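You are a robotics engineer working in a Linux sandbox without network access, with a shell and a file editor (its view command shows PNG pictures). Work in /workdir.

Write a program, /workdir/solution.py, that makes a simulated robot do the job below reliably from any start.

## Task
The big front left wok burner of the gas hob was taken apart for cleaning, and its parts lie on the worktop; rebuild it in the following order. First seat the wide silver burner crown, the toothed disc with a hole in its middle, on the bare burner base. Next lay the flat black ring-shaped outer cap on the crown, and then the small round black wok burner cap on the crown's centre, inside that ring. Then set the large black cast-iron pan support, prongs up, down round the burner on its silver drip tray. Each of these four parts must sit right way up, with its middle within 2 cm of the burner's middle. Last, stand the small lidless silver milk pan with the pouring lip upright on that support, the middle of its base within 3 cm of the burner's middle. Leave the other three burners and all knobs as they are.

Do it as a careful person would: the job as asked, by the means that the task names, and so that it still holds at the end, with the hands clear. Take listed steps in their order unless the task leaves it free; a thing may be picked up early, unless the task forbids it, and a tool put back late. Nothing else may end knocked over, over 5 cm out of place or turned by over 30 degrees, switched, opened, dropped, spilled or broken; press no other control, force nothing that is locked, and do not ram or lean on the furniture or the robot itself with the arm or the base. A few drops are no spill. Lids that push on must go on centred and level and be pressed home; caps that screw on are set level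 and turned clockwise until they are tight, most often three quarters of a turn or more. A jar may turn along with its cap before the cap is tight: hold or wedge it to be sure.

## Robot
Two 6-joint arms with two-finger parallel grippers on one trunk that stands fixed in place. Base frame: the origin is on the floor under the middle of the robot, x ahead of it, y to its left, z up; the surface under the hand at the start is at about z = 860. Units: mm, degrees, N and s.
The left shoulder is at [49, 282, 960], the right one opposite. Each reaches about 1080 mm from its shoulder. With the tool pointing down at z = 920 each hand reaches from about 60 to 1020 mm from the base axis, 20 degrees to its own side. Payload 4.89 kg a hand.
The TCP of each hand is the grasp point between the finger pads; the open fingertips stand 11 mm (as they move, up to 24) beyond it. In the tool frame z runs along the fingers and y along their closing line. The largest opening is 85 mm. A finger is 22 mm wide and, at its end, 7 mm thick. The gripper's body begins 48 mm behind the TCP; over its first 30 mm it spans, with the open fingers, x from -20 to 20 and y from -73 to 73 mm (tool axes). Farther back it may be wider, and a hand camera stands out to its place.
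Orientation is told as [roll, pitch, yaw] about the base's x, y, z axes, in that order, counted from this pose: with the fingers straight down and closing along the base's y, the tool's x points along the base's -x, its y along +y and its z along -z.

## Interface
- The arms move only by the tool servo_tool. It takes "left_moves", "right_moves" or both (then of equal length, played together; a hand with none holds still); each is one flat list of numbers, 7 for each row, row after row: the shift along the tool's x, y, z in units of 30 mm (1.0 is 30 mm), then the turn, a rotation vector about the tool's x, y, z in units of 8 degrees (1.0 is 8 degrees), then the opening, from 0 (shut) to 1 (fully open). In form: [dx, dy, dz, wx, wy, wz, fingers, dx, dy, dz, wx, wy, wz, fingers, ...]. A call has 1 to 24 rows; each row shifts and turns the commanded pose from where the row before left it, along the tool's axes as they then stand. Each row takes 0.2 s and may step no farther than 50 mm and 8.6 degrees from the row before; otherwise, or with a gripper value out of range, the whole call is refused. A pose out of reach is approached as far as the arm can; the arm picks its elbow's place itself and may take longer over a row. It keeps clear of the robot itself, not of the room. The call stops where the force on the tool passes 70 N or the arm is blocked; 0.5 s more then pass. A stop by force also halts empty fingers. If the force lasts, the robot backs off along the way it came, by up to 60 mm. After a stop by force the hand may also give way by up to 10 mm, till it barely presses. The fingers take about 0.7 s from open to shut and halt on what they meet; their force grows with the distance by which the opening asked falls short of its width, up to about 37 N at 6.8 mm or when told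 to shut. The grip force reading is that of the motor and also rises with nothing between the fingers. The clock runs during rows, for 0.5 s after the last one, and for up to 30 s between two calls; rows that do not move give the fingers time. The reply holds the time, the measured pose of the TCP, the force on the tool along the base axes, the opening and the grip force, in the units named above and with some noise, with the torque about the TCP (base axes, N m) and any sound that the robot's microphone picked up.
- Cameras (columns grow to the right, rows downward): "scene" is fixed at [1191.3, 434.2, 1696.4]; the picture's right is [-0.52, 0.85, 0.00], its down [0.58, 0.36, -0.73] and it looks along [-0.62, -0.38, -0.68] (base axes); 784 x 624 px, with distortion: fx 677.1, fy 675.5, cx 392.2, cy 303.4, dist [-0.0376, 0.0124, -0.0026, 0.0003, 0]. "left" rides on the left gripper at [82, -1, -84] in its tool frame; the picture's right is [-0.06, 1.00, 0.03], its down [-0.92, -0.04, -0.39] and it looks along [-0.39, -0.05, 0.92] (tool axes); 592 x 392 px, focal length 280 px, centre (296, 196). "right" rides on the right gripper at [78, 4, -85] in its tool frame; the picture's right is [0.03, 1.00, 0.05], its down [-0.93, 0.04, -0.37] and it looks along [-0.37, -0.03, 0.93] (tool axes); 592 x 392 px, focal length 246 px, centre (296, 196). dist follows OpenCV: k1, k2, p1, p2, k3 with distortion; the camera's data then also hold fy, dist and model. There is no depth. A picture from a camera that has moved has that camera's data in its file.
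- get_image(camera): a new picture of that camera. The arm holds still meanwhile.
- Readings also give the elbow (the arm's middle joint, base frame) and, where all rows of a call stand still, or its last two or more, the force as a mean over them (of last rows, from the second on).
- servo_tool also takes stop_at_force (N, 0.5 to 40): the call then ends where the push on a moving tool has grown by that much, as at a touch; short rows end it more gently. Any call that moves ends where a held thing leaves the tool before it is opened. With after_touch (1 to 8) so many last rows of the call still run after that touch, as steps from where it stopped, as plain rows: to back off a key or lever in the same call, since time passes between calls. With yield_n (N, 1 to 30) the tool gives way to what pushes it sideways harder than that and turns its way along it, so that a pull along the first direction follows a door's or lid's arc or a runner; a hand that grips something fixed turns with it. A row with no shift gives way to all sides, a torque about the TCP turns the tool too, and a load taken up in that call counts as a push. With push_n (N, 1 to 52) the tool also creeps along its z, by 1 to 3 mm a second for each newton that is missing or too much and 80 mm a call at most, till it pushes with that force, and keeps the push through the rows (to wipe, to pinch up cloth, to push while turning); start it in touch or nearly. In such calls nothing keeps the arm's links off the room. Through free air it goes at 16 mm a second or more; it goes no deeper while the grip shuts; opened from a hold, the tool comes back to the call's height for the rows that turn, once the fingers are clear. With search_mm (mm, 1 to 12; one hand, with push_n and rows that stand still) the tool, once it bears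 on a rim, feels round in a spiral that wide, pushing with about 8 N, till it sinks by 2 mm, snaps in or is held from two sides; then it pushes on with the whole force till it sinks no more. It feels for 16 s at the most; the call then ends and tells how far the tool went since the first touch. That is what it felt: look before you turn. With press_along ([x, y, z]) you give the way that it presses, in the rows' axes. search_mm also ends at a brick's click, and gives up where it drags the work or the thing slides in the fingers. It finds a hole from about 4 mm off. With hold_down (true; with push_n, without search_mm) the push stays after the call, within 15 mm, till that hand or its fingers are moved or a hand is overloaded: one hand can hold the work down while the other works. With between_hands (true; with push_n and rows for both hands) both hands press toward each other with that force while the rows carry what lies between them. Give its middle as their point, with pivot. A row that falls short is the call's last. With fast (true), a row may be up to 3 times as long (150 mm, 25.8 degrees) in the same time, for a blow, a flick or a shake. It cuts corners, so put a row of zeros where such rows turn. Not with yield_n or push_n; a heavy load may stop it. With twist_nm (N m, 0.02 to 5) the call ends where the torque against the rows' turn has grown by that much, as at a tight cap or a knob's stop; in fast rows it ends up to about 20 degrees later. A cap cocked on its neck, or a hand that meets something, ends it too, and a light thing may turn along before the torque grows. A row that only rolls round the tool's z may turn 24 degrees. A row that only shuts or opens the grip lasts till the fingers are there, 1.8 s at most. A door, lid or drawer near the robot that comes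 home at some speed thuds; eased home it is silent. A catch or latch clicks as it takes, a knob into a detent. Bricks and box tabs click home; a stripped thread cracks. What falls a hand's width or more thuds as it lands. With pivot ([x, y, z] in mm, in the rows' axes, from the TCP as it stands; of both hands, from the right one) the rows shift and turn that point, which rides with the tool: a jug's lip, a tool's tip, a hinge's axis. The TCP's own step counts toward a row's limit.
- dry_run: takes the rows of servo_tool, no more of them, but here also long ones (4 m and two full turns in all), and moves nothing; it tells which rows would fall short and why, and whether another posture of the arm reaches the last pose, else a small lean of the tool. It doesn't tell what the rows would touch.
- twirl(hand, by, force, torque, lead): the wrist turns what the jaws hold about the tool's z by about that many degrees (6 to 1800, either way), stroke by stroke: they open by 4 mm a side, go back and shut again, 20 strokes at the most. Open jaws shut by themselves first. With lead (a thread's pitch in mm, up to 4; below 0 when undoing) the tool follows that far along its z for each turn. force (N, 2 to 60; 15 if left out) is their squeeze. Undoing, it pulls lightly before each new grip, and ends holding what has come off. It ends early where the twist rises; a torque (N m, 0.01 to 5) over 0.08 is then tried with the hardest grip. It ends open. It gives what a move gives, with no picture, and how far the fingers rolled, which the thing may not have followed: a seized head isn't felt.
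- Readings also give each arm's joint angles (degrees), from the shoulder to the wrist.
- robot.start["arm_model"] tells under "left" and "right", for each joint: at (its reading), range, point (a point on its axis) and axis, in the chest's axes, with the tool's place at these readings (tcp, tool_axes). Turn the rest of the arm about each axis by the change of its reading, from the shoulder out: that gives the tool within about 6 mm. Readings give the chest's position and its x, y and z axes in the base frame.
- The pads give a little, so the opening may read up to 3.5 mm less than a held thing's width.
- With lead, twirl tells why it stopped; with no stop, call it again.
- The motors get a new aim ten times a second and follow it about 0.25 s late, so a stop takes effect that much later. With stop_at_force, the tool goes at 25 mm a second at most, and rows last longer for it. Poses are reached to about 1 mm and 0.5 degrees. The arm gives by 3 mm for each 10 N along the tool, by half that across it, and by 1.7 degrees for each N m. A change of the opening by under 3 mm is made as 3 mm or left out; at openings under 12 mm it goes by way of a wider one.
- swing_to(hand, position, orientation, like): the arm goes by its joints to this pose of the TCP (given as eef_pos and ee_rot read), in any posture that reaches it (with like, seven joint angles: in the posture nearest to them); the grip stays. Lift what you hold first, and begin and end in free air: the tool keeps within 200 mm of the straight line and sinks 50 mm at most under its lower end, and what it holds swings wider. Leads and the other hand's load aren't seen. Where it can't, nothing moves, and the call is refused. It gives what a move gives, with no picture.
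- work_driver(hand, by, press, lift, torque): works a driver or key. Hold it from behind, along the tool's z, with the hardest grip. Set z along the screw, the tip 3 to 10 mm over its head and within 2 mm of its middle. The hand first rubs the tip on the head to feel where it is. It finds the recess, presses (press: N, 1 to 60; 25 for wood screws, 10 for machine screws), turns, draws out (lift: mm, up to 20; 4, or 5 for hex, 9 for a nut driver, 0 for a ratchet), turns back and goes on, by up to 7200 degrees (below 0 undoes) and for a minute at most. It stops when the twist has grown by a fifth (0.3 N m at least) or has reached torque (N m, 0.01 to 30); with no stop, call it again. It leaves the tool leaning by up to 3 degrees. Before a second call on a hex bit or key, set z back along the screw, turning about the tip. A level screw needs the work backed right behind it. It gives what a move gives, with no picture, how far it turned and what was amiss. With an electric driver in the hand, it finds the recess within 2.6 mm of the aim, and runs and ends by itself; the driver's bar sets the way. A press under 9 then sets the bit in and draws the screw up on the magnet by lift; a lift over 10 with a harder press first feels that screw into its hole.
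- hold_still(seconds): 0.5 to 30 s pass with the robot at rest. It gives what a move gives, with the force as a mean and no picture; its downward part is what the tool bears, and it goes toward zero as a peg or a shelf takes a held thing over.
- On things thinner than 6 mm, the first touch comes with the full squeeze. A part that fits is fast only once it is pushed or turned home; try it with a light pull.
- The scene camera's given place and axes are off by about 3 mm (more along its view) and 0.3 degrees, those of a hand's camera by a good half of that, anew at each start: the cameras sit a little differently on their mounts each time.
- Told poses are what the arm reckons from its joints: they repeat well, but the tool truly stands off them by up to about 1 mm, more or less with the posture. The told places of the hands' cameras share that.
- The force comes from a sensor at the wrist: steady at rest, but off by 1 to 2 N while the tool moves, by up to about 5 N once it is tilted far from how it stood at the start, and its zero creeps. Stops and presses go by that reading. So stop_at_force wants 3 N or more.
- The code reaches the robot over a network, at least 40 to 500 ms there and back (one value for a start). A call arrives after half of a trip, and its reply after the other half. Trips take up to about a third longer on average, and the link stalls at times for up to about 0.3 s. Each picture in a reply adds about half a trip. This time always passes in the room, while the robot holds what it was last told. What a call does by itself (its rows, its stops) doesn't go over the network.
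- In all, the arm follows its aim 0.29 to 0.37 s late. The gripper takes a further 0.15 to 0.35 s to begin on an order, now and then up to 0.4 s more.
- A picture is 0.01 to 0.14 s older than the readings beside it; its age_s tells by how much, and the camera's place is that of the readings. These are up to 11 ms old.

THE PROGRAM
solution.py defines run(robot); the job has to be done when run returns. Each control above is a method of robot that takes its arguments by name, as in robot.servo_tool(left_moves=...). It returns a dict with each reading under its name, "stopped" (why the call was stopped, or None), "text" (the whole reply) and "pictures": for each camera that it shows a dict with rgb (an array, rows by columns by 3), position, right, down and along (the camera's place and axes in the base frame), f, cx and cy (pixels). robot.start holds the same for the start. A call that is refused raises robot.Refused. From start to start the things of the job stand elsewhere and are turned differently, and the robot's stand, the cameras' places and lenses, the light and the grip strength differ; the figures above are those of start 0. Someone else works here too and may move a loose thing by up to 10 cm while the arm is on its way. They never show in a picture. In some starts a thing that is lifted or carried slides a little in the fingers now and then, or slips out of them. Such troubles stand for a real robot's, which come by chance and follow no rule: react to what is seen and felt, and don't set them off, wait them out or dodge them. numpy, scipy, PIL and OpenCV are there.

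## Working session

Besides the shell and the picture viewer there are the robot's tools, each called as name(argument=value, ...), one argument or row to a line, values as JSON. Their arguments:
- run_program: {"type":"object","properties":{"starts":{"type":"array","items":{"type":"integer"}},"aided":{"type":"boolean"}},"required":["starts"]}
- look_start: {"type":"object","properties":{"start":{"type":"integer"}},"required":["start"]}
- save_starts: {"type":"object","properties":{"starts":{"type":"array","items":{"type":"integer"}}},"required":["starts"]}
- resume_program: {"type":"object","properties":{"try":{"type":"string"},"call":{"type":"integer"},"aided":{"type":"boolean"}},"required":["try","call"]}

Start 0 reads:
time_s: 0.0
left_eef_pos: [626.3, 242.7, 1120.5]
left_ee_rot: [0.0, 0.0, 0.1]
left_ft_force: [0.0, 0.0, 0.0]
left_wrist_torque: [0.0, 0.0, 0.0]
left_finger_gap: 85.3
left_finger_force: 0.1
left_joint angles: [4.3, 11.7, 0.0, 80.2, 92.0, 90.0, 4.4]
left_elbow: [146.0, 405.8, 1375.9]
right_eef_pos: [534.1, -169.2, 1177.2]
right_ee_rot: [0.0, 0.0, 0.0]
right_ft_force: [0.0, 0.0, 0.0]
right_wrist_torque: [0.0, 0.0, 0.0]
right_finger_gap: 85.3
right_finger_force: 0.1
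right_joint angles: [13.4, 3.9, 0.0, 81.0, 84.9, 90.0, 13.4]
right_elbow: [86.1, -407.1, 1383.8]
chest position: [0.0, 0.0, 960.1]
chest axes: [[1.0, 0.0, 0.0], [0.0, 1.0, 0.0], [0.0, 0.0, 1.0]]
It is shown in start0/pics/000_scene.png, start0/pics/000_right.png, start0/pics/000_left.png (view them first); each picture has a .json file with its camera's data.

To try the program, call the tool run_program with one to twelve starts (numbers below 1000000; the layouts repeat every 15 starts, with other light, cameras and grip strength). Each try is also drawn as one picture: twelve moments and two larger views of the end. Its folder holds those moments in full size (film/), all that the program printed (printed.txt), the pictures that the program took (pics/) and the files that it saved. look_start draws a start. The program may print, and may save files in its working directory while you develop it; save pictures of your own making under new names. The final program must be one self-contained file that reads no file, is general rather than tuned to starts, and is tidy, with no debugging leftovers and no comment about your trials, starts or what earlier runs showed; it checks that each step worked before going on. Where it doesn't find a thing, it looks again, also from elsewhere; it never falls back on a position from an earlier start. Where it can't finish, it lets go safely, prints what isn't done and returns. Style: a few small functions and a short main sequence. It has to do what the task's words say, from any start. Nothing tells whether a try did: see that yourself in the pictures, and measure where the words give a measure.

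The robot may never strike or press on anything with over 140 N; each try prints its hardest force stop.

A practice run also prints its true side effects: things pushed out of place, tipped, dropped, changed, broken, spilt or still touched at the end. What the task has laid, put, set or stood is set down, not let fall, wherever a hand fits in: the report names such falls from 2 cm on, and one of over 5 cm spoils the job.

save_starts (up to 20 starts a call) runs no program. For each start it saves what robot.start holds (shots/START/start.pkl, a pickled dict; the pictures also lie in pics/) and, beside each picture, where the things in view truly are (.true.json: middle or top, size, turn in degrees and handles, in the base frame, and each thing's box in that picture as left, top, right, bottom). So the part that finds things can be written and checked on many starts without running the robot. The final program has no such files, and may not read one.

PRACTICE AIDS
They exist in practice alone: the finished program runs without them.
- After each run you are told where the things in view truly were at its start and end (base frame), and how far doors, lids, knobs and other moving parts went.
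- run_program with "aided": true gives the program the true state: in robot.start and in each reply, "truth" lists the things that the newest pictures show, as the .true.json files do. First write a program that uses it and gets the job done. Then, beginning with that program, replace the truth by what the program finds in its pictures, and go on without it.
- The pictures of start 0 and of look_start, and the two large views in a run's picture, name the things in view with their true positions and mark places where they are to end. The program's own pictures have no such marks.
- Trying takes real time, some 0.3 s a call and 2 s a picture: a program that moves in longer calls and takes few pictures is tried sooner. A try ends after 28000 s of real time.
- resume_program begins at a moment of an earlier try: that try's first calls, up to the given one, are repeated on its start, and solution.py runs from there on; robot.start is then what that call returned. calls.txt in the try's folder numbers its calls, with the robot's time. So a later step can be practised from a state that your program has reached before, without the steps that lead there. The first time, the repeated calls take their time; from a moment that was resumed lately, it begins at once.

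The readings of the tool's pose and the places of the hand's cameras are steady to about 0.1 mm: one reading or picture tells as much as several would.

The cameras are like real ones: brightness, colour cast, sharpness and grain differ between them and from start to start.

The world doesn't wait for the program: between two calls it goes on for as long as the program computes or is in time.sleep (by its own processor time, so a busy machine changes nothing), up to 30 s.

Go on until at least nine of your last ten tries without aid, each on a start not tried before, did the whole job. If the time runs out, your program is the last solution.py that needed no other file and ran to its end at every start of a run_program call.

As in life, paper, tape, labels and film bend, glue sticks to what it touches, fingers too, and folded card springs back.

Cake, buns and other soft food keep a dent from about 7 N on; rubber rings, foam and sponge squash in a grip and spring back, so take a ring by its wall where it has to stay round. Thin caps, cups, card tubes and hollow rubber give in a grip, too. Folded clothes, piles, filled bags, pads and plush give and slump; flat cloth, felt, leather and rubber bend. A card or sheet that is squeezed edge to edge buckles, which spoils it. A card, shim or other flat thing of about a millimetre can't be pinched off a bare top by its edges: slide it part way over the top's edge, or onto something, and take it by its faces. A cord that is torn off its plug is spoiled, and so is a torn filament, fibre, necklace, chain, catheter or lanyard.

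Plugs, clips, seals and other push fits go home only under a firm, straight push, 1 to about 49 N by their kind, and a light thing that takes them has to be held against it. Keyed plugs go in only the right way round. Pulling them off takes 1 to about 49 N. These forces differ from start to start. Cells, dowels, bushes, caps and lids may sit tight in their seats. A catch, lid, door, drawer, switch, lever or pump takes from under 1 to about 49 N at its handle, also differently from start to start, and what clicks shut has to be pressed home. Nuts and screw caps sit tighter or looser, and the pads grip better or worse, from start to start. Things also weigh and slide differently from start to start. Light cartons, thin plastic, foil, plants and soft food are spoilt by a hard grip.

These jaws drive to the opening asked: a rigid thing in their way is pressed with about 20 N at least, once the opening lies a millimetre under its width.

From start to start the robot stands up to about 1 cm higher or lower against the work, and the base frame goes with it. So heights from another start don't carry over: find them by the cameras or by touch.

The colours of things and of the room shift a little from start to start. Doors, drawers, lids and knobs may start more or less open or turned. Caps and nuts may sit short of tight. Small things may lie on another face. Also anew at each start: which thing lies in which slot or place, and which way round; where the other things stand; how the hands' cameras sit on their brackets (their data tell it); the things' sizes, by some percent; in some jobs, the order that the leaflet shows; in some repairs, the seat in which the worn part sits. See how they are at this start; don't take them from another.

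```bash
cd /workdir; ls -laR . | head -50; cat start0/pics/*.json; nproc; free -g; python3 -c "import cv2, numpy, scipy; print(cv2.__version__, numpy.__version__, scipy.__version__)"; python3 --version; pip list 2>/dev/null
```

```text
.:
total 16
drwxr-xr-x  4 agent agent 4096 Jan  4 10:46 .
drwxr-xr-x 22 root  root  4096 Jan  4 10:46 ..
drwxr-xr-x  2 agent agent 4096 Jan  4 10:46 pics
drwxr-xr-x  3 agent agent 4096 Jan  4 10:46 start0

./pics:
total 8
drwxr-xr-x 2 agent agent 4096 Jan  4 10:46 .
drwxr-xr-x 4 agent agent 4096 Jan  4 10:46 ..

./start0:
total 12
drwxr-xr-x 3 agent agent 4096 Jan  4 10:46 .
drwxr-xr-x 4 agent agent 4096 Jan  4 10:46 ..
drwxr-xr-x 2 agent agent 4096 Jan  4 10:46 pics

./start0/pics:
total 1536
drwxr-xr-x 2 agent agent   4096 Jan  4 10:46 .
drwxr-xr-x 3 agent agent   4096 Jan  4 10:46 ..
-rw-r--r-- 1 agent agent    198 Jan  1  1970 000_left.json
-rw-r--r-- 1 agent agent 364096 Jan  1  1970 000_left.png
-rw-r--r-- 1 agent agent    198 Jan  1  1970 000_right.json
-rw-r--r-- 1 agent agent 401400 Jan  1  1970 000_right.png
-rw-r--r-- 1 agent agent    275 Jan  1  1970 000_scene.json
-rw-r--r-- 1 agent agent 783876 Jan  1  1970 000_scene.png
{"position": [544.3, 241.2, 1205.1], "right": [0.0582, 0.9977, -0.0341], "down": [0.9179, -0.0401, 0.3948], "along": [0.3925, -0.0543, -0.9182], "f": 280.2, "cx": 296.0, "cy": 196.0, "age_s": 0.049}{"position": [454.9, -165.3, 1259.5], "right": [-0.0264, 0.9985, -0.0465], "down": [0.9272, 0.0419, 0.3723], "along": [0.3736, -0.0333, -0.927], "f": 246.0, "cx": 296.0, "cy": 196.0, "age_s": 0.048}{"position": [1191.3, 434.2, 1696.4], "right": [-0.5229, 0.8524, 0.0], "down": [0.5816, 0.3568, -0.731], "along": [-0.6231, -0.3823, -0.6824], "f": 677.1, "cx": 392.2, "cy": 303.4, "fy": 675.5, "dist": [-0.0376, 0.0124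, -0.0026, 0.0003, 0], "model": "radial", "age_s": 0.048}2
               total        used        free      shared  buff/cache   available
Mem:               3           0           3           0           0           3
Swap:              0           0           0
4.12.0 2.3.5 1.16.1
Python 3.13.15
```

View /workdir/start0/pics/000_scene.png

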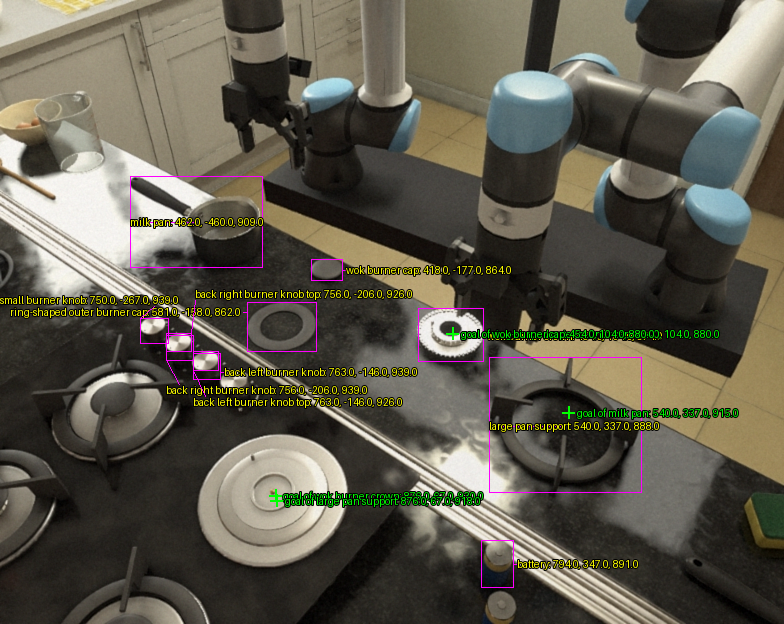

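View /workdir/start0/pics/000_left.png

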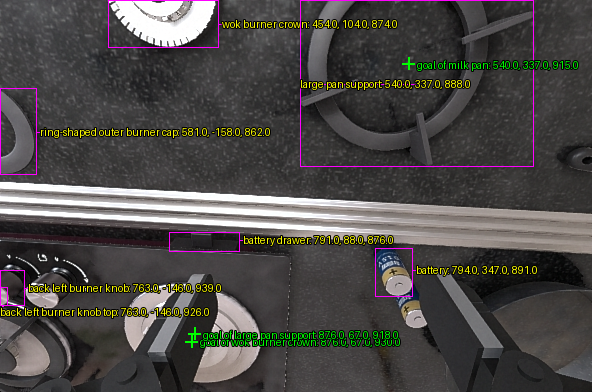

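View /workdir/start0/pics/000_right.png

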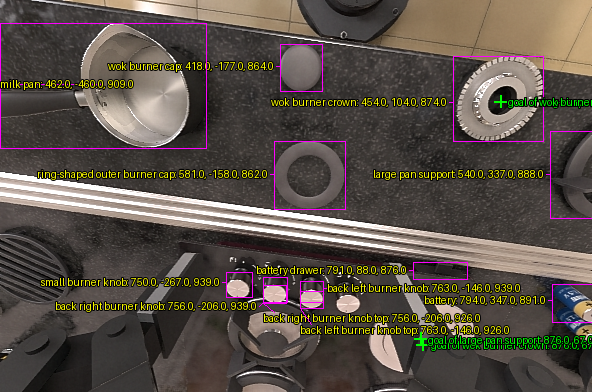

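save_starts(
  starts=[0,1,2,3,4,5,6,7,8,9,10,11,12,13,14,15,16,17,18,19],
)

```text
shots/0: start.pkl, pics/000_scene.true.json, pics/000_right.true.json, pics/000_left.true.json
shots/1: start.pkl, pics/000_scene.true.json, pics/000_right.true.json, pics/000_left.true.json
shots/2: start.pkl, pics/000_scene.true.json, pics/000_right.true.json, pics/000_left.true.json
shots/3: start.pkl, pics/000_scene.true.json, pics/000_right.true.json, pics/000_left.true.json
shots/4: start.pkl, pics/000_scene.true.json, pics/000_right.true.json, pics/000_left.true.json
shots/5: start.pkl, pics/000_scene.true.json, pics/000_right.true.json, pics/000_left.true.json
shots/6: start.pkl, pics/000_scene.true.json, pics/000_right.true.json, pics/000_left.true.json
shots/7: start.pkl, pics/000_scene.true.json, pics/000_right.true.json, pics/000_left.true.json
shots/8: start.pkl, pics/000_scene.true.json, pics/000_right.true.json, pics/000_left.true.json
shots/9: start.pkl, pics/000_scene.true.json, pics/000_right.true.json, pics/000_left.true.json
shots/10: start.pkl, pics/000_scene.true.json, pics/000_right.true.json, pics/000_left.true.json
shots/11: start.pkl, pics/000_scene.true.json, pics/000_right.true.json, pics/000_left.true.json
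shots/12: start.pkl, pics/000_scene.true.json, pics/000_right.true.json, pics/000_left.true.json
shots/13: start.pkl, pics/000_scene.true.json, pics/000_right.true.json, pics/000_left.true.json
shots/14: start.pkl, pics/000_scene.true.json, pics/000_right.true.json, pics/000_left.true.json
shots/15: start.pkl, pics/000_scene.true.json, pics/000_right.true.json, pics/000_left.true.json
shots/16: start.pkl, pics/000_scene.true.json, pics/000_right.true.json, pics/000_left.true.json
shots/17: start.pkl, pics/000_scene.true.json, pics/000_right.true.json, pics/000_left.true.json
shots/18: start.pkl, pics/000_scene.true.json, pics/000_right.true.json, pics/000_left.true.json
shots/19: start.pkl, pics/000_scene.true.json, pics/000_right.true.json, pics/000_left.true.json
```

```bash
cd /workdir; ls -la shots/0 shots/0/pics; python3 -m json.tool shots/0/pics/000_scene.true.json | tr -d ' \n' | sed 's/},{/},\n{/g'; echo; python3 -c "
import pickle
d=pickle.load(open('shots/0/start.pkl','rb'))
for k,v in d.items():
    if k=='pictures':
        for c,p in v.items(): print(c,{a:(b if a!='rgb' else b.shape) for a,b in p.items()})
    else: print(k,repr(v))
"
```

```text
shots/0:
total 2812
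drwxr-xr-x  3 agent agent    4096 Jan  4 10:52 .
drwxr-xr-x 22 agent agent    4096 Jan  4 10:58 ..
drwxr-xr-x  2 agent agent    4096 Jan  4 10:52 pics
-rw-r--r--  1 agent agent 2864752 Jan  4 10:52 start.pkl

shots/0/pics:
total 1520
drwxr-xr-x 2 agent agent   4096 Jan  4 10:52 .
drwxr-xr-x 3 agent agent   4096 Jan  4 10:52 ..
-rw-r--r-- 1 agent agent    198 Jan  1  1970 000_left.json
-rw-r--r-- 1 agent agent 353420 Jan  1  1970 000_left.png
-rw-r--r-- 1 agent agent   2741 Jan  1  1970 000_left.true.json
-rw-r--r-- 1 agent agent    198 Jan  1  1970 000_right.json
-rw-r--r-- 1 agent agent 375178 Jan  1  1970 000_right.png
-rw-r--r-- 1 agent agent   2896 Jan  1  1970 000_right.true.json
-rw-r--r-- 1 agent agent    275 Jan  1  1970 000_scene.json
-rw-r--r-- 1 agent agent 787984 Jan  1  1970 000_scene.png
-rw-r--r-- 1 agent agent   2873 Jan  1  1970 000_scene.true.json
{"time_s":0.0,"things":[{"name":"wokburnercrown","centre":[454.0,104.0,874.0],"size":[111.0,111.0,28.0],"yaw":91.0,"tilt":0,"foot_top_z":[860.0,888.0],"box":[418,308,483,361]},
{"name":"wokburnerbase","top":[876.0,67.0,930.0],"size":[126.0,126.0],"yaw":-96.0},
{"name":"ring-shapedouterburnercap","centre":[581.0,-158.0,862.0],"size":[120.0,120.0,4.0],"yaw":73.0,"tilt":0,"foot_top_z":[860.0,864.0],"box":[247,302,316,351]},
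{"name":"wokburnerhead","top":[454.0,104.0,880.0],"size":[126.0,126.0],"yaw":91.0},
{"name":"wokburnercap","centre":[418.0,-177.0,864.0],"size":[60.0,60.0,9.0],"yaw":114.0,"tilt":0,"foot_top_z":[860.0,869.0],"box":[311,259,342,280]},
{"name":"largepansupport","centre":[540.0,337.0,888.0],"size":[186.0,186.0,56.0],"yaw":-118.0,"tilt":0,"foot_top_z":[860.0,915.0],"box":[489,357,641,492]},
{"name":"wokburnerdriptray","top":[876.0,67.0,918.0],"size":[191.0,191.0],"yaw":-96.0},
{"name":"milkpan","centre":[462.0,-460.0,909.0],"size":[288.0,145.0,98.0],"yaw":-84.0,"tilt":0,"foot_top_z":[860.0,958.0],"handles":[[474.0,-545.0,936.0]],"box":[130,176,262,267]},
{"name":"wokburner","top":[540.0,337.0,915.0],"size":[170.0,170.0],"yaw":-117.0},
{"name":"battery","centre":[794.0,347.0,891.0],"size":[33.0,33.0,62.0],"yaw":-68.0,"tilt":0,"foot_top_z":[860.0,921.0],"box":[481,540,513,587]},
{"name":"backrightburnerknob","centre":[756.0,-206.0,939.0],"handles":[[756.0,-206.0,942.0]],"moves":"turns","axis":[0.0,0.0,1.0],"pivot":[756.0,-206.0,938.0],"now":0.0,"shut_open":[0.0,180.0],"box":[166,335,193,360]},
{"name":"backleftburnerknob","centre":[763.0,-146.0,939.0],"handles":[[763.0,-146.0,942.0]],"moves":"turns","axis":[0.0,0.0,1.0],"pivot":[763.0,-146.0,938.0],"now":0.0,"shut_open":[0.0,180.0],"box":[193,353,220,379]},
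{"name":"batterydrawer","centre":[791.0,88.0,876.0],"handles":[[736.0,94.0,884.0]],"moves":"slides","axis":[-0.99,0.1,0.0],"now":0.0,"shut_open":[0.0,82.0]},
{"name":"smallburnerknob","centre":[750.0,-267.0,939.0],"handles":[[750.0,-267.0,942.0]],"moves":"turns","axis":[0.0,0.0,1.0],"pivot":[750.0,-267.0,938.0],"now":0.0,"shut_open":[0.0,180.0],"box":[140,318,168,343]},
{"name":"backrightburnerknobtop","centre":[756.0,-206.0,926.0],"handles":[[756.0,-206.0,951.0]],"moves":"slides","axis":[0.0,0.0,-1.0],"now":-0.0,"shut_open":[0.0,3.0],"box":[166,333,191,351]},
{"name":"backleftburnerknobtop","centre":[763.0,-146.0,926.0],"handles":[[763.0,-146.0,951.0]],"moves":"slides","axis":[0.0,0.0,-1.0],"now":-0.0,"shut_open":[0.0,3.0],"box":[193,351,218,370]}]}
stopped None
text 'time_s: 0.0\nleft_eef_pos: [626.3, 242.7, 1120.5]\nleft_ee_rot: [0.0, 0.0, 0.1]\nleft_ft_force: [0.0, 0.0, 0.0]\nleft_wrist_torque: [0.0, 0.0, 0.0]\nleft_finger_gap: 85.3\nleft_finger_force: 0.1\nleft_joint angles: [4.3, 11.7, 0.0, 80.2, 92.0, 90.0, 4.4]\nleft_elbow: [146.0, 405.8, 1375.9]\nright_eef_pos: [534.1, -169.2, 1177.2]\nright_ee_rot: [0.0, 0.0, 0.0]\nright_ft_force: [0.0, 0.0, 0.0]\nright_wrist_torque: [0.0, 0.0, 0.0]\nright_finger_gap: 85.3\nright_finger_force: 0.1\nright_joint angles: [13.4, 3.9, 0.0, 81.0, 84.9, 90.0, 13.4]\nright_elbow: [86.1, -407.1, 1383.8]\nchest position: [0.0, 0.0, 960.1]\nchest axes: [[1.0, 0.0, 0.0], [0.0, 1.0, 0.0], [0.0, 0.0, 1.0]]'
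time_s 0.0
left_eef_pos [626.3, 242.7, 1120.5]
left_ee_rot [0.0, 0.0, 0.1]
left_ft_force [0.0, 0.0, 0.0]
left_wrist_torque [0.0, 0.0, 0.0]
left_finger_gap 85.3
left_finger_force 0.1
left_joint angles [4.3, 11.7, 0.0, 80.2, 92.0, 90.0, 4.4]
left_elbow [146.0, 405.8, 1375.9]
right_eef_pos [534.1, -169.2, 1177.2]
right_ee_rot [0.0, 0.0, 0.0]
right_ft_force [0.0, 0.0, 0.0]
right_wrist_torque [0.0, 0.0, 0.0]
right_finger_gap 85.3
right_finger_force 0.1
right_joint angles [13.4, 3.9, 0.0, 81.0, 84.9, 90.0, 13.4]
right_elbow [86.1, -407.1, 1383.8]
chest position [0.0, 0.0, 960.1]
chest axes [[1.0, 0.0, 0.0], [0.0, 1.0, 0.0], [0.0, 0.0, 1.0]]
scene {'position': array([1191.3,  434.2, 1696.4]), 'right': array([-0.5229,  0.8524,  0.    ]), 'down': array([ 0.5816,  0.3568, -0.731 ]), 'along': array([-0.6231, -0.3823, -0.6824]), 'f': 677.1, 'cx': 392.2, 'cy': 303.4, 'fy': 675.5, 'dist': array([-0.0376,  0.0124, -0.0026,  0.0003,  0.    ]), 'model': 'radial', 'age_s': 0.048, 'rgb': (624, 784, 3)}
right {'position': array([ 454.9, -165.3, 1259.5]), 'right': array([-0.0264,  0.9985, -0.0465]), 'down': array([0.9272, 0.0419, 0.3723]), 'along': array([ 0.3736, -0.0333, -0.927 ]), 'f': 246.0, 'cx': 296.0, 'cy': 196.0, 'age_s': 0.048, 'rgb': (392, 592, 3)}
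left {'position': array([ 544.3,  241.2, 1205.1]), 'right': array([ 0.0582,  0.9977, -0.0341]), 'down': array([ 0.9179, -0.0401,  0.3948]), 'along': array([ 0.3925, -0.0543, -0.9182]), 'f': 280.2, 'cx': 296.0, 'cy': 196.0, 'age_s': 0.049, 'rgb': (392, 592, 3)}
arm_model {'left': {'at': [4.34, 11.74, 0.0, 80.25, 91.98, 90.01, 4.42], 'range': [[-170.0, 170.0], [-95.0, 112.0], [0.0, 0.0], [2.0, 164.0], [-66.0, 273.0], [-170.0, 170.0], [-175.0, 175.0]], 'point': [[60.0, 420.0, 0.0], [49.6, 282.4, 0.0], [49.6, 282.4, 0.0], [145.7, 406.5, 416.1], [536.3, 376.8, 402.5], [526.7, 250.2, 402.5], [626.4, 242.6, 302.5]], 'axis': [[0.0, 0.0, -1.0], [0.0757, 0.9971, 0.0], [0.0, 0.0, 0.0], [0.0757, 0.9971, 0.0], [-0.0757, -0.9971, 0.0], [0.9971, -0.0757, -0.0002], [0.0002, -0.0002, 1.0]], 'slides': [False, False, False, False, False, False, False], 'tcp': [626.4, 242.7, 160.5], 'tool_axes': [[-1.0, -0.0015, 0.0002], [-0.0015, 1.0, 0.0002], [-0.0002, 0.0002, -1.0]]}, 'right': {'at': [13.38, 3.89, 0.0, 80.97, 84.87, 89.99, 13.36], 'range': [[-170.0, 170.0], [-95.0, 112.0], [0.0, 0.0], [2.0, 164.0], [-66.0, 273.0], [-170.0, 170.0], [-175.0, 175.0]], 'point': [[60.0, -420.0, 0.0], [28.1, -285.7, 0.0], [28.1, -285.7, 0.0], [86.5, -406.5, 424.0], [466.3, -316.2, 459.1], [436.9, -192.6, 459.1], [534.2, -169.5, 359.1]], 'axis': [[0.0, 0.0, 1.0], [-0.2313, 0.9729, 0.0], [0.0, 0.0, 0.0], [-0.2313, 0.9729, 0.0], [0.2313, -0.9729, 0.0], [-0.9729, -0.2313, 0.0], [0.0, 0.0003, -1.0]], 'slides': [False, False, False, False, False, False, False], 'tcp': [534.2, -169.4, 217.1], 'tool_axes': [[-1.0, -0.0002, 0.0], [-0.0002, 1.0, 0.0003], [0.0, 0.0003, -1.0]]}}
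```

```bash
cd /workdir; cat > tab.py <<'E'
import json,pickle,glob,sys
import numpy as np
names=['wok burner crown','ring-shaped outer burner cap','wok burner cap','large pan support','milk pan','wok burner base','wok burner drip tray']
def truth(s):
    T={}
    for c in ['scene','left','right']:
        try:
            for t in json.load(open(f'shots/{s}/pics/000_{c}.true.json'))['things']: T[t['name']]=t
        except FileNotFoundError: pass
    return T
if __name__=='__main__':
  for s in range(20):
    T=truth(s); d=pickle.load(open(f'shots/{s}/start.pkl','rb'))
    print('==',s,d['left_eef_pos'],d['right_eef_pos'],d['pictures']['scene']['position'],d['pictures']['scene']['f'],d['pictures']['left']['f'],d['pictures']['right']['f'],d['chest position'], 'dist' in d['pictures']['left'])
    for n in names:
        if n in T:
            t=T[n]; print('  ',n[:22].ljust(22),t.get('centre',t.get('top')),t['size'],t['yaw'],t.get('tilt'),t.get('foot_top_z'),t.get('handles',''))
        else: print('  ',n,'NOT SEEN')
    print('   others:',[n for n in T if n not in names and 'knob' not in n])
E
python3 tab.py
python3 -c "
from PIL import Image
for k in range(5):
    W=Image.new('RGB',(784*2,624*2))
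    for i in range(4):
        W.paste(Image.open(f'shots/{k*4+i}/pics/000_scene.png'),(784*(i%2),624*(i//2)))
    W.save(f'pics/sc{k}.png')
"
```

```text
== 0 [626.3, 242.7, 1120.5] [534.1, -169.2, 1177.2] [1191.3  434.2 1696.4] 677.1 280.2 246.0 [0.0, 0.0, 960.1] False
   wok burner crown       [454.0, 104.0, 874.0] [111.0, 111.0, 28.0] 91.0 0 [860.0, 888.0] 
   ring-shaped outer burn [581.0, -158.0, 862.0] [120.0, 120.0, 4.0] 73.0 0 [860.0, 864.0] 
   wok burner cap         [418.0, -177.0, 864.0] [60.0, 60.0, 9.0] 114.0 0 [860.0, 869.0] 
   large pan support      [540.0, 337.0, 888.0] [186.0, 186.0, 56.0] -118.0 0 [860.0, 915.0] 
   milk pan               [462.0, -460.0, 909.0] [288.0, 145.0, 98.0] -84.0 0 [860.0, 958.0] [[474.0, -545.0, 936.0]]
   wok burner base        [876.0, 67.0, 930.0] [126.0, 126.0] -96.0 None None 
   wok burner drip tray   [876.0, 67.0, 918.0] [191.0, 191.0] -96.0 None None 
   others: ['wok burner head', 'wok burner', 'battery', 'battery drawer']
== 1 [434.6, 354.0, 1153.0] [471.1, -55.9, 1180.8] [1048.1 -462.5 1898.7] 516.0 301.0 259.1 [-0.0, -0.1, 959.9] False
   wok burner crown       [517.0, 194.0, 877.0] [111.0, 111.0, 28.0] -91.0 0 [863.0, 891.0] 
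   ring-shaped outer burn [492.0, -33.0, 865.0] [120.0, 120.0, 4.0] 78.0 0 [863.0, 867.0] 
   wok burner cap         [522.0, -175.0, 867.0] [60.0, 60.0, 9.0] -102.0 0 [863.0, 872.0] 
   large pan support      [482.0, 418.0, 890.0] [186.0, 186.0, 56.0] -152.0 0 [863.0, 918.0] 
   milk pan               [667.0, -387.0, 912.0] [288.0, 145.0, 98.0] -79.0 0 [863.0, 961.0] [[686.0, -470.0, 939.0]]
   wok burner base        [877.0, 282.0, 933.0] [126.0, 126.0] -84.0 None None 
   wok burner drip tray   [877.0, 282.0, 921.0] [191.0, 191.0] -84.0 None None 
   others: ['wok burner head', 'wok burner', 'battery']
== 2 [439.9, 177.7, 1218.8] [542.8, -138.4, 1129.4] [1001.7  587.7 1784.2] 649.5 276.8 277.4 [0.0, -0.0, 960.1] False
   wok burner crown       [623.0, 165.0, 867.0] [111.0, 111.0, 28.0] 161.0 0 [853.0, 881.0] 
   ring-shaped outer burn [522.0, -94.0, 855.0] [120.0, 120.0, 4.0] 91.0 0 [853.0, 857.0] 
   wok burner cap         [641.0, -218.0, 857.0] [60.0, 60.0, 9.0] -85.0 0 [853.0, 862.0] 
   large pan support      [494.0, 380.0, 880.0] [186.0, 186.0, 56.0] -178.0 0 [853.0, 908.0] 
   milk pan               [601.0, -557.0, 902.0] [288.0, 145.0, 98.0] -98.0 0 [853.0, 951.0] [[593.0, -642.0, 929.0]]
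   wok burner base        [881.0, 134.0, 923.0] [126.0, 126.0] -90.0 None None 
   wok burner drip tray   [881.0, 134.0, 911.0] [191.0, 191.0] -90.0 None None 
   others: ['wok burner head', 'wok burner']
== 3 [549.8, 485.5, 1132.6] [469.0, -68.7, 1131.1] [ 953.3  881.2 1611.6] 718.0 284.7 266.7 [0.1, 0.1, 960.1] False
   wok burner crown       [591.0, 361.0, 871.0] [111.0, 111.0, 28.0] -157.0 0 [857.0, 885.0] 
   ring-shaped outer burn [621.0, 49.0, 859.0] [120.0, 120.0, 4.0] -152.0 0 [857.0, 861.0] 
   wok burner cap         [439.0, 66.0, 861.0] [60.0, 60.0, 9.0] 54.0 0 [857.0, 866.0] 
   large pan support      [512.0, 537.0, 885.0] [186.0, 186.0, 56.0] 99.0 0 [857.0, 912.0] 
   milk pan               [565.0, -426.0, 906.0] [288.0, 145.0, 98.0] -70.0 0 [857.0, 955.0] [[597.0, -505.0, 933.0]]
   wok burner base        [853.0, 287.0, 927.0] [126.0, 126.0] -83.0 None None 
   wok burner drip tray   [853.0, 287.0, 915.0] [191.0, 191.0] -83.0 None None 
   others: ['wok burner head', 'wok burner', 'battery', 'battery drawer']
== 4 [476.2, 294.0, 1214.0] [457.3, -126.6, 1226.4] [1087.3  516.  1706.2] 662.3 291.3 289.4 [-0.1, -0.0, 959.9] False
   wok burner crown       [517.0, 190.0, 876.0] [111.0, 111.0, 28.0] -84.0 0 [861.0, 890.0] 
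   ring-shaped outer burn [573.0, 10.0, 864.0] [120.0, 120.0, 4.0] 128.0 0 [861.0, 866.0] 
   wok burner cap         [439.0, -218.0, 866.0] [60.0, 60.0, 9.0] 66.0 0 [861.0, 870.0] 
   large pan support      [563.0, 377.0, 889.0] [186.0, 186.0, 56.0] -178.0 0 [861.0, 917.0] 
   milk pan               [498.0, -467.0, 911.0] [288.0, 145.0, 98.0] -71.0 0 [861.0, 960.0] [[530.0, -546.0, 938.0]]
   wok burner base        [855.0, 219.0, 931.0] [126.0, 126.0] -88.0 None None 
   wok burner drip tray   [855.0, 219.0, 919.0] [191.0, 191.0] -88.0 None None 
   others: ['wok burner head', 'wok burner', 'battery drawer']
== 5 [500.8, 251.5, 1167.9] [604.6, -228.7, 1130.3] [1026.3 -783.4 1751.8] 606.9 270.1 250.0 [-0.1, 0.0, 960.0] False
   wok burner crown       [541.0, 110.0, 882.0] [111.0, 111.0, 28.0] -30.0 0 [867.0, 896.0] 
   ring-shaped outer burn [565.0, -89.0, 869.0] [120.0, 120.0, 4.0] 75.0 0 [867.0, 872.0] 
   wok burner cap         [592.0, -283.0, 872.0] [60.0, 60.0, 9.0] -67.0 0 [867.0, 876.0] 
   large pan support      [537.0, 311.0, 895.0] [186.0, 186.0, 56.0] 2.0 0 [867.0, 923.0] 
   milk pan               [457.0, -500.0, 917.0] [288.0, 145.0, 98.0] -111.0 0 [867.0, 966.0] [[430.0, -581.0, 944.0]]
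   wok burner base        [877.0, 96.0, 937.0] [126.0, 126.0] -93.0 None None 
   wok burner drip tray   [877.0, 96.0, 925.0] [191.0, 191.0] -93.0 None None 
   others: ['wok burner head', 'wok burner']
== 6 [520.7, 340.9, 1148.3] [383.9, -59.9, 1227.9] [ 981.6  832.6 1624.5] 666.7 276.3 262.3 [0.0, -0.1, 959.9] False
   wok burner crown       [511.0, 187.0, 878.0] [111.0, 111.0, 28.0] -76.0 0 [864.0, 892.0] 
   ring-shaped outer burn [518.0, -18.0, 866.0] [120.0, 120.0, 4.0] 172.0 0 [864.0, 868.0] 
   wok burner cap         [500.0, -150.0, 868.0] [60.0, 60.0, 9.0] -53.0 0 [864.0, 873.0] 
   large pan support      [492.0, 485.0, 891.0] [186.0, 186.0, 56.0] 90.0 0 [864.0, 919.0] 
   milk pan               [659.0, -273.0, 913.0] [288.0, 145.0, 98.0] -83.0 0 [864.0, 962.0] [[672.0, -357.0, 940.0]]
   wok burner base        [882.0, 271.0, 934.0] [126.0, 126.0] -85.0 None None 
   wok burner drip tray   [882.0, 271.0, 922.0] [191.0, 191.0] -85.0 None None 
   others: ['wok burner head', 'wok burner', 'battery', 'battery drawer']
== 7 [574.0, 310.8, 1178.5] [456.9, -126.9, 1214.3] [ 764.5 -656.6 1872.2] 458.2 259.5 268.0 [-0.1, 0.1, 960.0] False
   wok burner crown       [480.0, 138.0, 870.0] [111.0, 111.0, 28.0] 126.0 0 [856.0, 884.0] 
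   ring-shaped outer burn [495.0, -23.0, 858.0] [120.0, 120.0, 4.0] -68.0 0 [856.0, 860.0] 
   wok burner cap         [553.0, -149.0, 860.0] [60.0, 60.0, 9.0] 149.0 0 [856.0, 865.0] 
   large pan support      [560.0, 404.0, 884.0] [186.0, 186.0, 56.0] 164.0 0 [856.0, 913.0] 
   milk pan               [654.0, -437.0, 905.0] [288.0, 145.0, 98.0] -70.0 0 [856.0, 954.0] [[686.0, -516.0, 932.0]]
   wok burner base        [867.0, 243.0, 926.0] [126.0, 126.0] -85.0 None None 
   wok burner drip tray   [867.0, 243.0, 914.0] [191.0, 191.0] -85.0 None None 
   others: ['wok burner head', 'wok burner', 'battery', 'battery drawer']
== 8 [577.8, 320.0, 1165.0] [523.4, -199.8, 1208.3] [1143.7  347.6 1861.6] 584.9 303.8 288.4 [-0.0, 0.1, 960.0] False
   wok burner crown       [464.0, 201.0, 874.0] [111.0, 111.0, 28.0] 84.0 0 [860.0, 889.0] 
   ring-shaped outer burn [616.0, 9.0, 862.0] [120.0, 120.0, 4.0] 44.0 0 [860.0, 864.0] 
   wok burner cap         [654.0, -257.0, 865.0] [60.0, 60.0, 9.0] 120.0 0 [860.0, 869.0] 
   large pan support      [547.0, 402.0, 888.0] [186.0, 186.0, 56.0] 81.0 0 [860.0, 916.0] 
   milk pan               [578.0, -489.0, 909.0] [288.0, 145.0, 98.0] -74.0 0 [860.0, 959.0] [[605.0, -570.0, 936.0]]
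   wok burner base        [884.0, 131.0, 930.0] [126.0, 126.0] -91.0 None None 
   wok burner drip tray   [884.0, 131.0, 918.0] [191.0, 191.0] -91.0 None None 
   others: ['wok burner head', 'wok burner', 'battery']
== 9 [492.8, 267.0, 1138.2] [593.3, -257.3, 1127.8] [1095.9 1084.3 1834.9] 847.0 280.1 255.8 [-0.1, 0.1, 960.0] False
   wok burner crown       [574.0, 144.0, 865.0] [111.0, 111.0, 28.0] -1.0 0 [850.0, 879.0] 
   ring-shaped outer burn [635.0, -60.0, 852.0] [120.0, 120.0, 4.0] -64.0 0 [850.0, 855.0] 
   wok burner cap         [501.0, -354.0, 855.0] [60.0, 60.0, 9.0] -69.0 0 [850.0, 859.0] 
   large pan support      [507.0, 423.0, 878.0] [186.0, 186.0, 56.0] 128.0 0 [850.0, 906.0] 
   milk pan               [685.0, -491.0, 900.0] [288.0, 145.0, 98.0] -75.0 0 [850.0, 949.0] [[711.0, -572.0, 927.0]]
   wok burner base        [904.0, 201.0, 920.0] [126.0, 126.0] -88.0 None None 
   wok burner drip tray   [904.0, 201.0, 908.0] [191.0, 191.0] -88.0 None None 
   others: ['wok burner head', 'wok burner']
== 10 [513.1, 225.6, 1203.2] [515.4, -219.6, 1170.7] [1194.4  571.7 1613.5] 654.1 265.4 250.1 [0.2, 0.2, 959.8] False
   wok burner crown       [577.0, 17.0, 879.0] [111.0, 111.0, 28.0] 112.0 0 [865.0, 893.0] 
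   ring-shaped outer burn [584.0, -138.0, 867.0] [120.0, 120.0, 4.0] 96.0 0 [865.0, 869.0] 
   wok burner cap         [469.0, -322.0, 869.0] [60.0, 60.0, 9.0] -156.0 0 [865.0, 874.0] 
   large pan support      [658.0, 369.0, 893.0] [186.0, 186.0, 56.0] -10.0 0 [865.0, 920.0] 
   milk pan               [597.0, -529.0, 914.0] [288.0, 145.0, 98.0] -80.0 0 [865.0, 963.0] [[615.0, -613.0, 941.0]]
   wok burner base        [909.0, 54.0, 935.0] [126.0, 126.0] -95.0 None None 
   wok burner drip tray   [909.0, 54.0, 923.0] [191.0, 191.0] -95.0 None None 
   others: ['wok burner head', 'wok burner']
== 11 [573.1, 379.2, 1127.0] [541.2, -146.4, 1120.1] [ 894.8 -893.6 1653.3] 609.3 306.8 279.0 [-0.1, 0.0, 959.9] False
   wok burner crown       [602.0, 171.0, 869.0] [111.0, 111.0, 28.0] 128.0 0 [855.0, 883.0] 
   ring-shaped outer burn [496.0, -46.0, 857.0] [120.0, 120.0, 4.0] 67.0 0 [855.0, 859.0] 
   wok burner cap         [542.0, -241.0, 859.0] [60.0, 60.0, 9.0] -121.0 0 [855.0, 864.0] 
   large pan support      [554.0, 439.0, 882.0] [186.0, 186.0, 56.0] -113.0 0 [855.0, 910.0] 
   milk pan               [557.0, -472.0, 904.0] [288.0, 145.0, 98.0] -105.0 0 [855.0, 953.0] [[537.0, -555.0, 931.0]]
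   wok burner base        [875.0, 212.0, 925.0] [126.0, 126.0] -87.0 None None 
   wok burner drip tray   [875.0, 212.0, 913.0] [191.0, 191.0] -87.0 None None 
   others: ['wok burner head', 'wok burner', 'battery']
== 12 [463.7, 314.7, 1191.9] [450.6, -150.6, 1226.1] [1144.8 -395.7 1862.3] 643.0 245.0 299.9 [-0.1, -0.0, 960.0] False
   wok burner crown       [536.0, 142.0, 871.0] [111.0, 111.0, 28.0] 0.0 0 [856.0, 885.0] 
   ring-shaped outer burn [638.0, -19.0, 858.0] [120.0, 120.0, 4.0] -87.0 0 [856.0, 861.0] 
   wok burner cap         [553.0, -152.0, 861.0] [60.0, 60.0, 9.0] 62.0 0 [856.0, 865.0] 
   large pan support      [599.0, 350.0, 884.0] [186.0, 186.0, 56.0] 161.0 0 [856.0, 912.0] 
   milk pan               [552.0, -410.0, 906.0] [288.0, 145.0, 98.0] -85.0 0 [856.0, 955.0] [[562.0, -494.0, 933.0]]
   wok burner base        [935.0, 165.0, 926.0] [126.0, 126.0] -93.0 None None 
   wok burner drip tray   [935.0, 165.0, 914.0] [191.0, 191.0] -93.0 None None 
   others: ['wok burner head', 'wok burner']
== 13 [512.7, 226.3, 1131.5] [531.6, -178.8, 1162.6] [1078.8 -927.4 2063.2] 690.3 295.7 304.0 [0.1, 0.0, 960.0] False
   wok burner crown       [629.0, 145.0, 864.0] [111.0, 111.0, 28.0] 176.0 0 [850.0, 878.0] 
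   ring-shaped outer burn [650.0, -151.0, 852.0] [120.0, 120.0, 4.0] -9.0 0 [850.0, 854.0] 
   wok burner cap         [500.0, -275.0, 854.0] [60.0, 60.0, 9.0] -154.0 0 [850.0, 859.0] 
   large pan support      [582.0, 404.0, 878.0] [186.0, 186.0, 56.0] 72.0 0 [850.0, 905.0] 
   milk pan               [559.0, -506.0, 899.0] [288.0, 145.0, 98.0] -86.0 0 [850.0, 948.0] [[569.0, -591.0, 926.0]]
   wok burner base        [909.0, 206.0, 920.0] [126.0, 126.0] -86.0 None None 
   wok burner drip tray   [909.0, 206.0, 908.0] [191.0, 191.0] -86.0 None None 
   others: ['wok burner head', 'wok burner', 'battery drawer']
== 14 [512.5, 226.1, 1154.6] [463.2, -100.9, 1197.4] [1045.2  738.6 1701.3] 737.5 256.2 281.9 [-0.0, 0.1, 960.0] False
   wok burner crown       [541.0, 119.0, 882.0] [111.0, 111.0, 28.0] -130.0 0 [867.0, 896.0] 
   ring-shaped outer burn [595.0, -33.0, 869.0] [120.0, 120.0, 4.0] 96.0 0 [867.0, 872.0] 
   wok burner cap         [673.0, -260.0, 872.0] [60.0, 60.0, 9.0] -5.0 0 [867.0, 876.0] 
   large pan support      [476.0, 413.0, 895.0] [186.0, 186.0, 56.0] 135.0 0 [867.0, 923.0] 
   milk pan               [523.0, -441.0, 917.0] [288.0, 145.0, 98.0] -95.0 0 [867.0, 966.0] [[518.0, -526.0, 944.0]]
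   wok burner base        [848.0, 219.0, 937.0] [126.0, 126.0] -84.0 None None 
   wok burner drip tray   [848.0, 219.0, 925.0] [191.0, 191.0] -84.0 None None 
   others: ['wok burner head', 'wok burner', 'battery drawer']
== 15 [486.0, 278.3, 1224.4] [584.7, -254.4, 1136.1] [1039.5  319.4 1881.3] 683.7 266.0 248.2 [0.0, 0.1, 960.0] False
   wok burner crown       [454.0, 104.0, 874.0] [111.0, 111.0, 28.0] 91.0 0 [860.0, 888.0] 
   ring-shaped outer burn [581.0, -158.0, 862.0] [120.0, 120.0, 4.0] 73.0 0 [860.0, 864.0] 
   wok burner cap         [418.0, -177.0, 864.0] [60.0, 60.0, 9.0] 114.0 0 [860.0, 869.0] 
   large pan support      [540.0, 337.0, 888.0] [186.0, 186.0, 56.0] -118.0 0 [860.0, 915.0] 
   milk pan               [462.0, -460.0, 909.0] [288.0, 145.0, 98.0] -84.0 0 [860.0, 958.0] [[474.0, -545.0, 936.0]]
   wok burner base        [876.0, 67.0, 930.0] [126.0, 126.0] -96.0 None None 
   wok burner drip tray   [876.0, 67.0, 918.0] [191.0, 191.0] -96.0 None None 
   others: ['wok burner head', 'wok burner']
== 16 [542.3, 320.8, 1123.6] [465.6, -90.6, 1150.2] [1235.4 -838.6 1995.7] 729.5 294.1 286.3 [0.1, -0.1, 960.1] False
   wok burner crown       [517.0, 194.0, 877.0] [111.0, 111.0, 28.0] -91.0 0 [863.0, 891.0] 
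   ring-shaped outer burn [492.0, -33.0, 865.0] [120.0, 120.0, 4.0] 78.0 0 [863.0, 867.0] 
   wok burner cap         [522.0, -175.0, 867.0] [60.0, 60.0, 9.0] -102.0 0 [863.0, 872.0] 
   large pan support      [482.0, 418.0, 890.0] [186.0, 186.0, 56.0] -152.0 0 [863.0, 918.0] 
   milk pan               [667.0, -387.0, 912.0] [288.0, 145.0, 98.0] -79.0 0 [863.0, 961.0] [[686.0, -470.0, 939.0]]
   wok burner base        [877.0, 282.0, 933.0] [126.0, 126.0] -84.0 None None 
   wok burner drip tray   [877.0, 282.0, 921.0] [191.0, 191.0] -84.0 None None 
   others: ['wok burner head', 'wok burner', 'battery drawer', 'battery']
== 17 [486.9, 278.4, 1220.4] [522.3, -203.1, 1139.4] [ 992.3 -770.4 1834.4] 522.4 276.2 275.9 [0.1, -0.2, 959.9] False
   wok burner crown       [623.0, 165.0, 867.0] [111.0, 111.0, 28.0] 161.0 0 [853.0, 881.0] 
   ring-shaped outer burn [522.0, -94.0, 855.0] [120.0, 120.0, 4.0] 91.0 0 [853.0, 857.0] 
   wok burner cap         [641.0, -218.0, 857.0] [60.0, 60.0, 9.0] -85.0 0 [853.0, 862.0] 
   large pan support      [494.0, 380.0, 880.0] [186.0, 186.0, 56.0] -178.0 0 [853.0, 908.0] 
   milk pan               [601.0, -557.0, 902.0] [288.0, 145.0, 98.0] -98.0 0 [853.0, 951.0] [[593.0, -642.0, 929.0]]
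   wok burner base        [881.0, 134.0, 923.0] [126.0, 126.0] -90.0 None None 
   wok burner drip tray   [881.0, 134.0, 911.0] [191.0, 191.0] -90.0 None None 
   others: ['wok burner head', 'wok burner']
== 18 [515.8, 532.7, 1199.1] [472.1, -42.9, 1140.8] [1102.5  586.2 1823.1] 624.7 271.1 251.2 [0.0, 0.0, 960.0] False
   wok burner crown       [591.0, 361.0, 871.0] [111.0, 111.0, 28.0] -157.0 0 [857.0, 885.0] 
   ring-shaped outer burn [621.0, 49.0, 859.0] [120.0, 120.0, 4.0] -152.0 0 [857.0, 861.0] 
   wok burner cap         [439.0, 66.0, 861.0] [60.0, 60.0, 9.0] 54.0 0 [857.0, 866.0] 
   large pan support      [512.0, 537.0, 885.0] [186.0, 186.0, 56.0] 99.0 0 [857.0, 912.0] 
   milk pan               [565.0, -426.0, 906.0] [288.0, 145.0, 98.0] -70.0 0 [857.0, 955.0] [[597.0, -505.0, 933.0]]
   wok burner base        [853.0, 287.0, 927.0] [126.0, 126.0] -83.0 None None 
   wok burner drip tray   [853.0, 287.0, 915.0] [191.0, 191.0] -83.0 None None 
   others: ['wok burner head', 'wok burner', 'battery']
== 19 [551.7, 391.8, 1158.1] [463.8, -97.4, 1186.2] [1090.8  278.8 1857.8] 605.5 308.1 274.8 [0.1, -0.1, 960.0] False
   wok burner crown       [517.0, 190.0, 876.0] [111.0, 111.0, 28.0] -84.0 0 [861.0, 890.0] 
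   ring-shaped outer burn [573.0, 10.0, 864.0] [120.0, 120.0, 4.0] 128.0 0 [861.0, 866.0] 
   wok burner cap         [439.0, -218.0, 866.0] [60.0, 60.0, 9.0] 66.0 0 [861.0, 870.0] 
   large pan support      [563.0, 377.0, 889.0] [186.0, 186.0, 56.0] -178.0 0 [861.0, 917.0] 
   milk pan               [498.0, -467.0, 911.0] [288.0, 145.0, 98.0] -71.0 0 [861.0, 960.0] [[530.0, -546.0, 938.0]]
   wok burner base        [855.0, 219.0, 931.0] [126.0, 126.0] -88.0 None None 
   wok burner drip tray   [855.0, 219.0, 919.0] [191.0, 191.0] -88.0 None None 
   others: ['wok burner head', 'wok burner', 'battery', 'battery drawer']
```

View /workdir/pics/sc0.png

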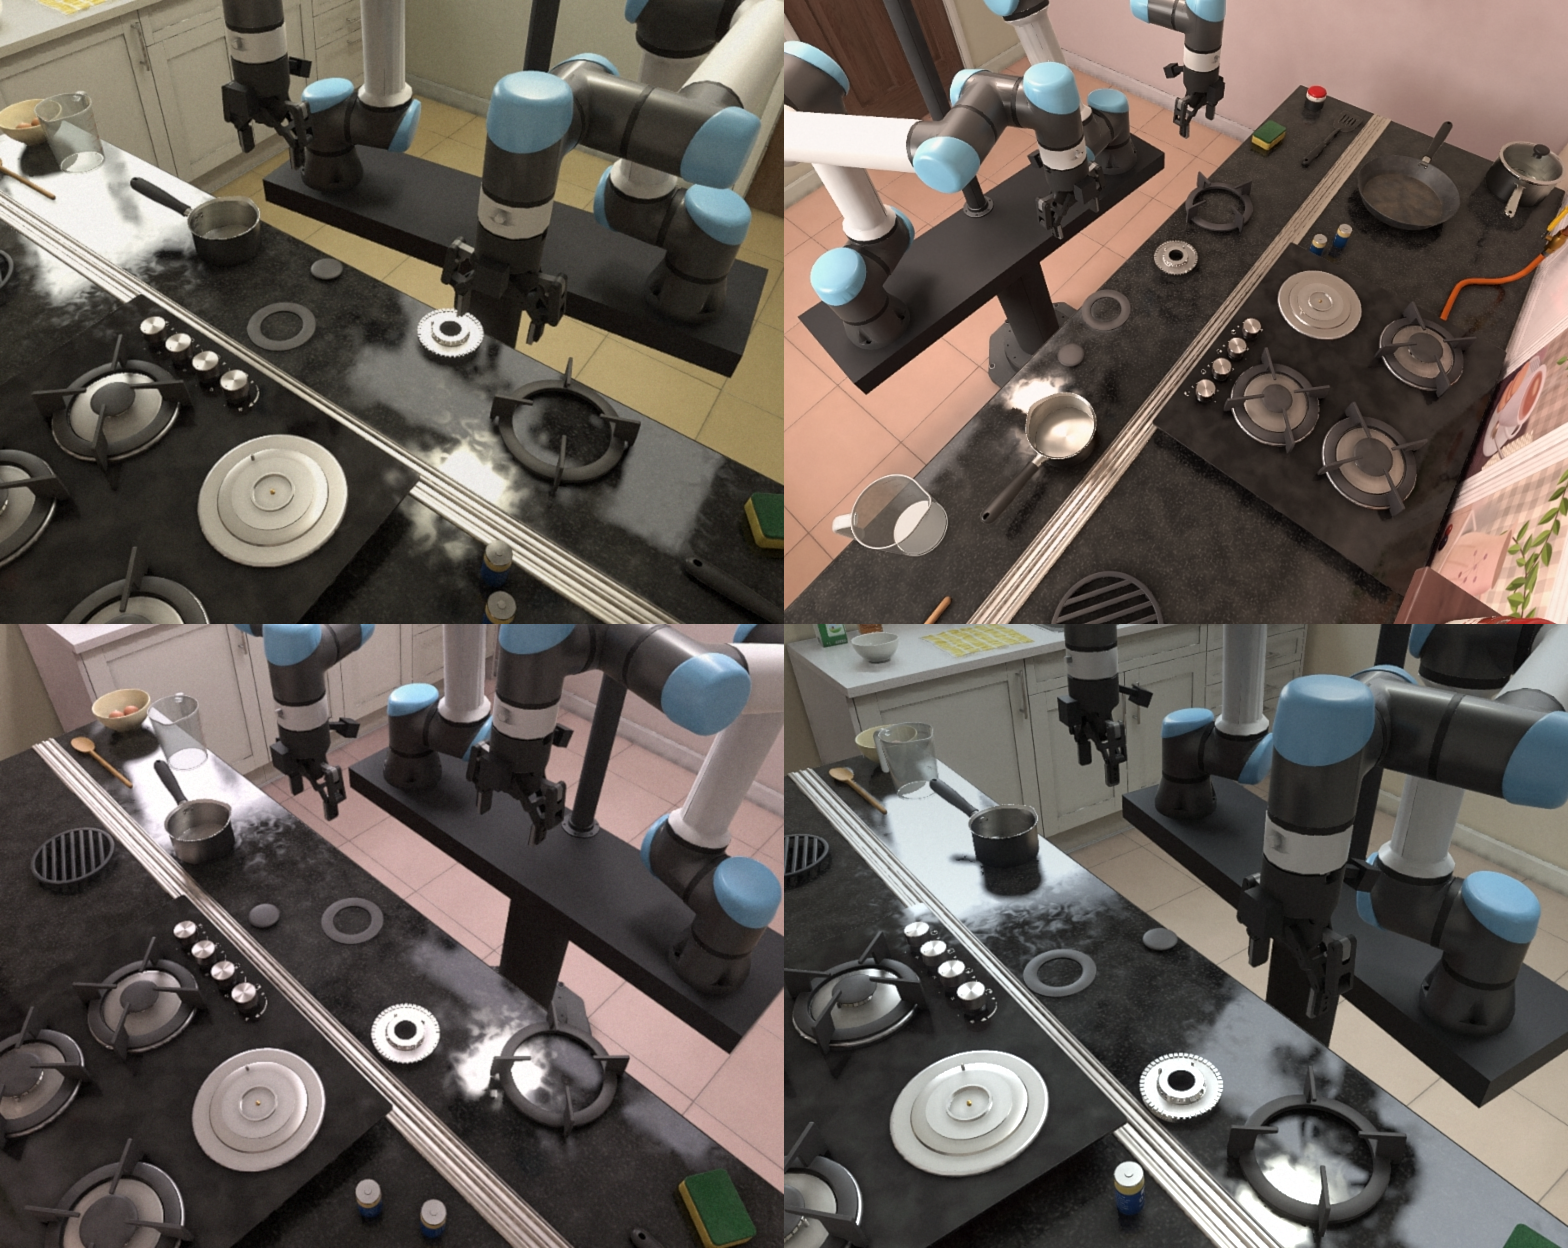

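```bash
cd /workdir; python3 -c "
from PIL import Image
for k in range(3):
    W=Image.new('RGB',(592*3,392*4))
    for i in range(6):
        for j,c in enumerate(['right','left']):
            n=i*2+j
            W.paste(Image.open(f'shots/{k*6+i}/pics/000_{c}.png'),(592*(n%3),392*(n//3)))
    W.save(f'pics/hc{k}.png')
"
```

```text
(no output)
```

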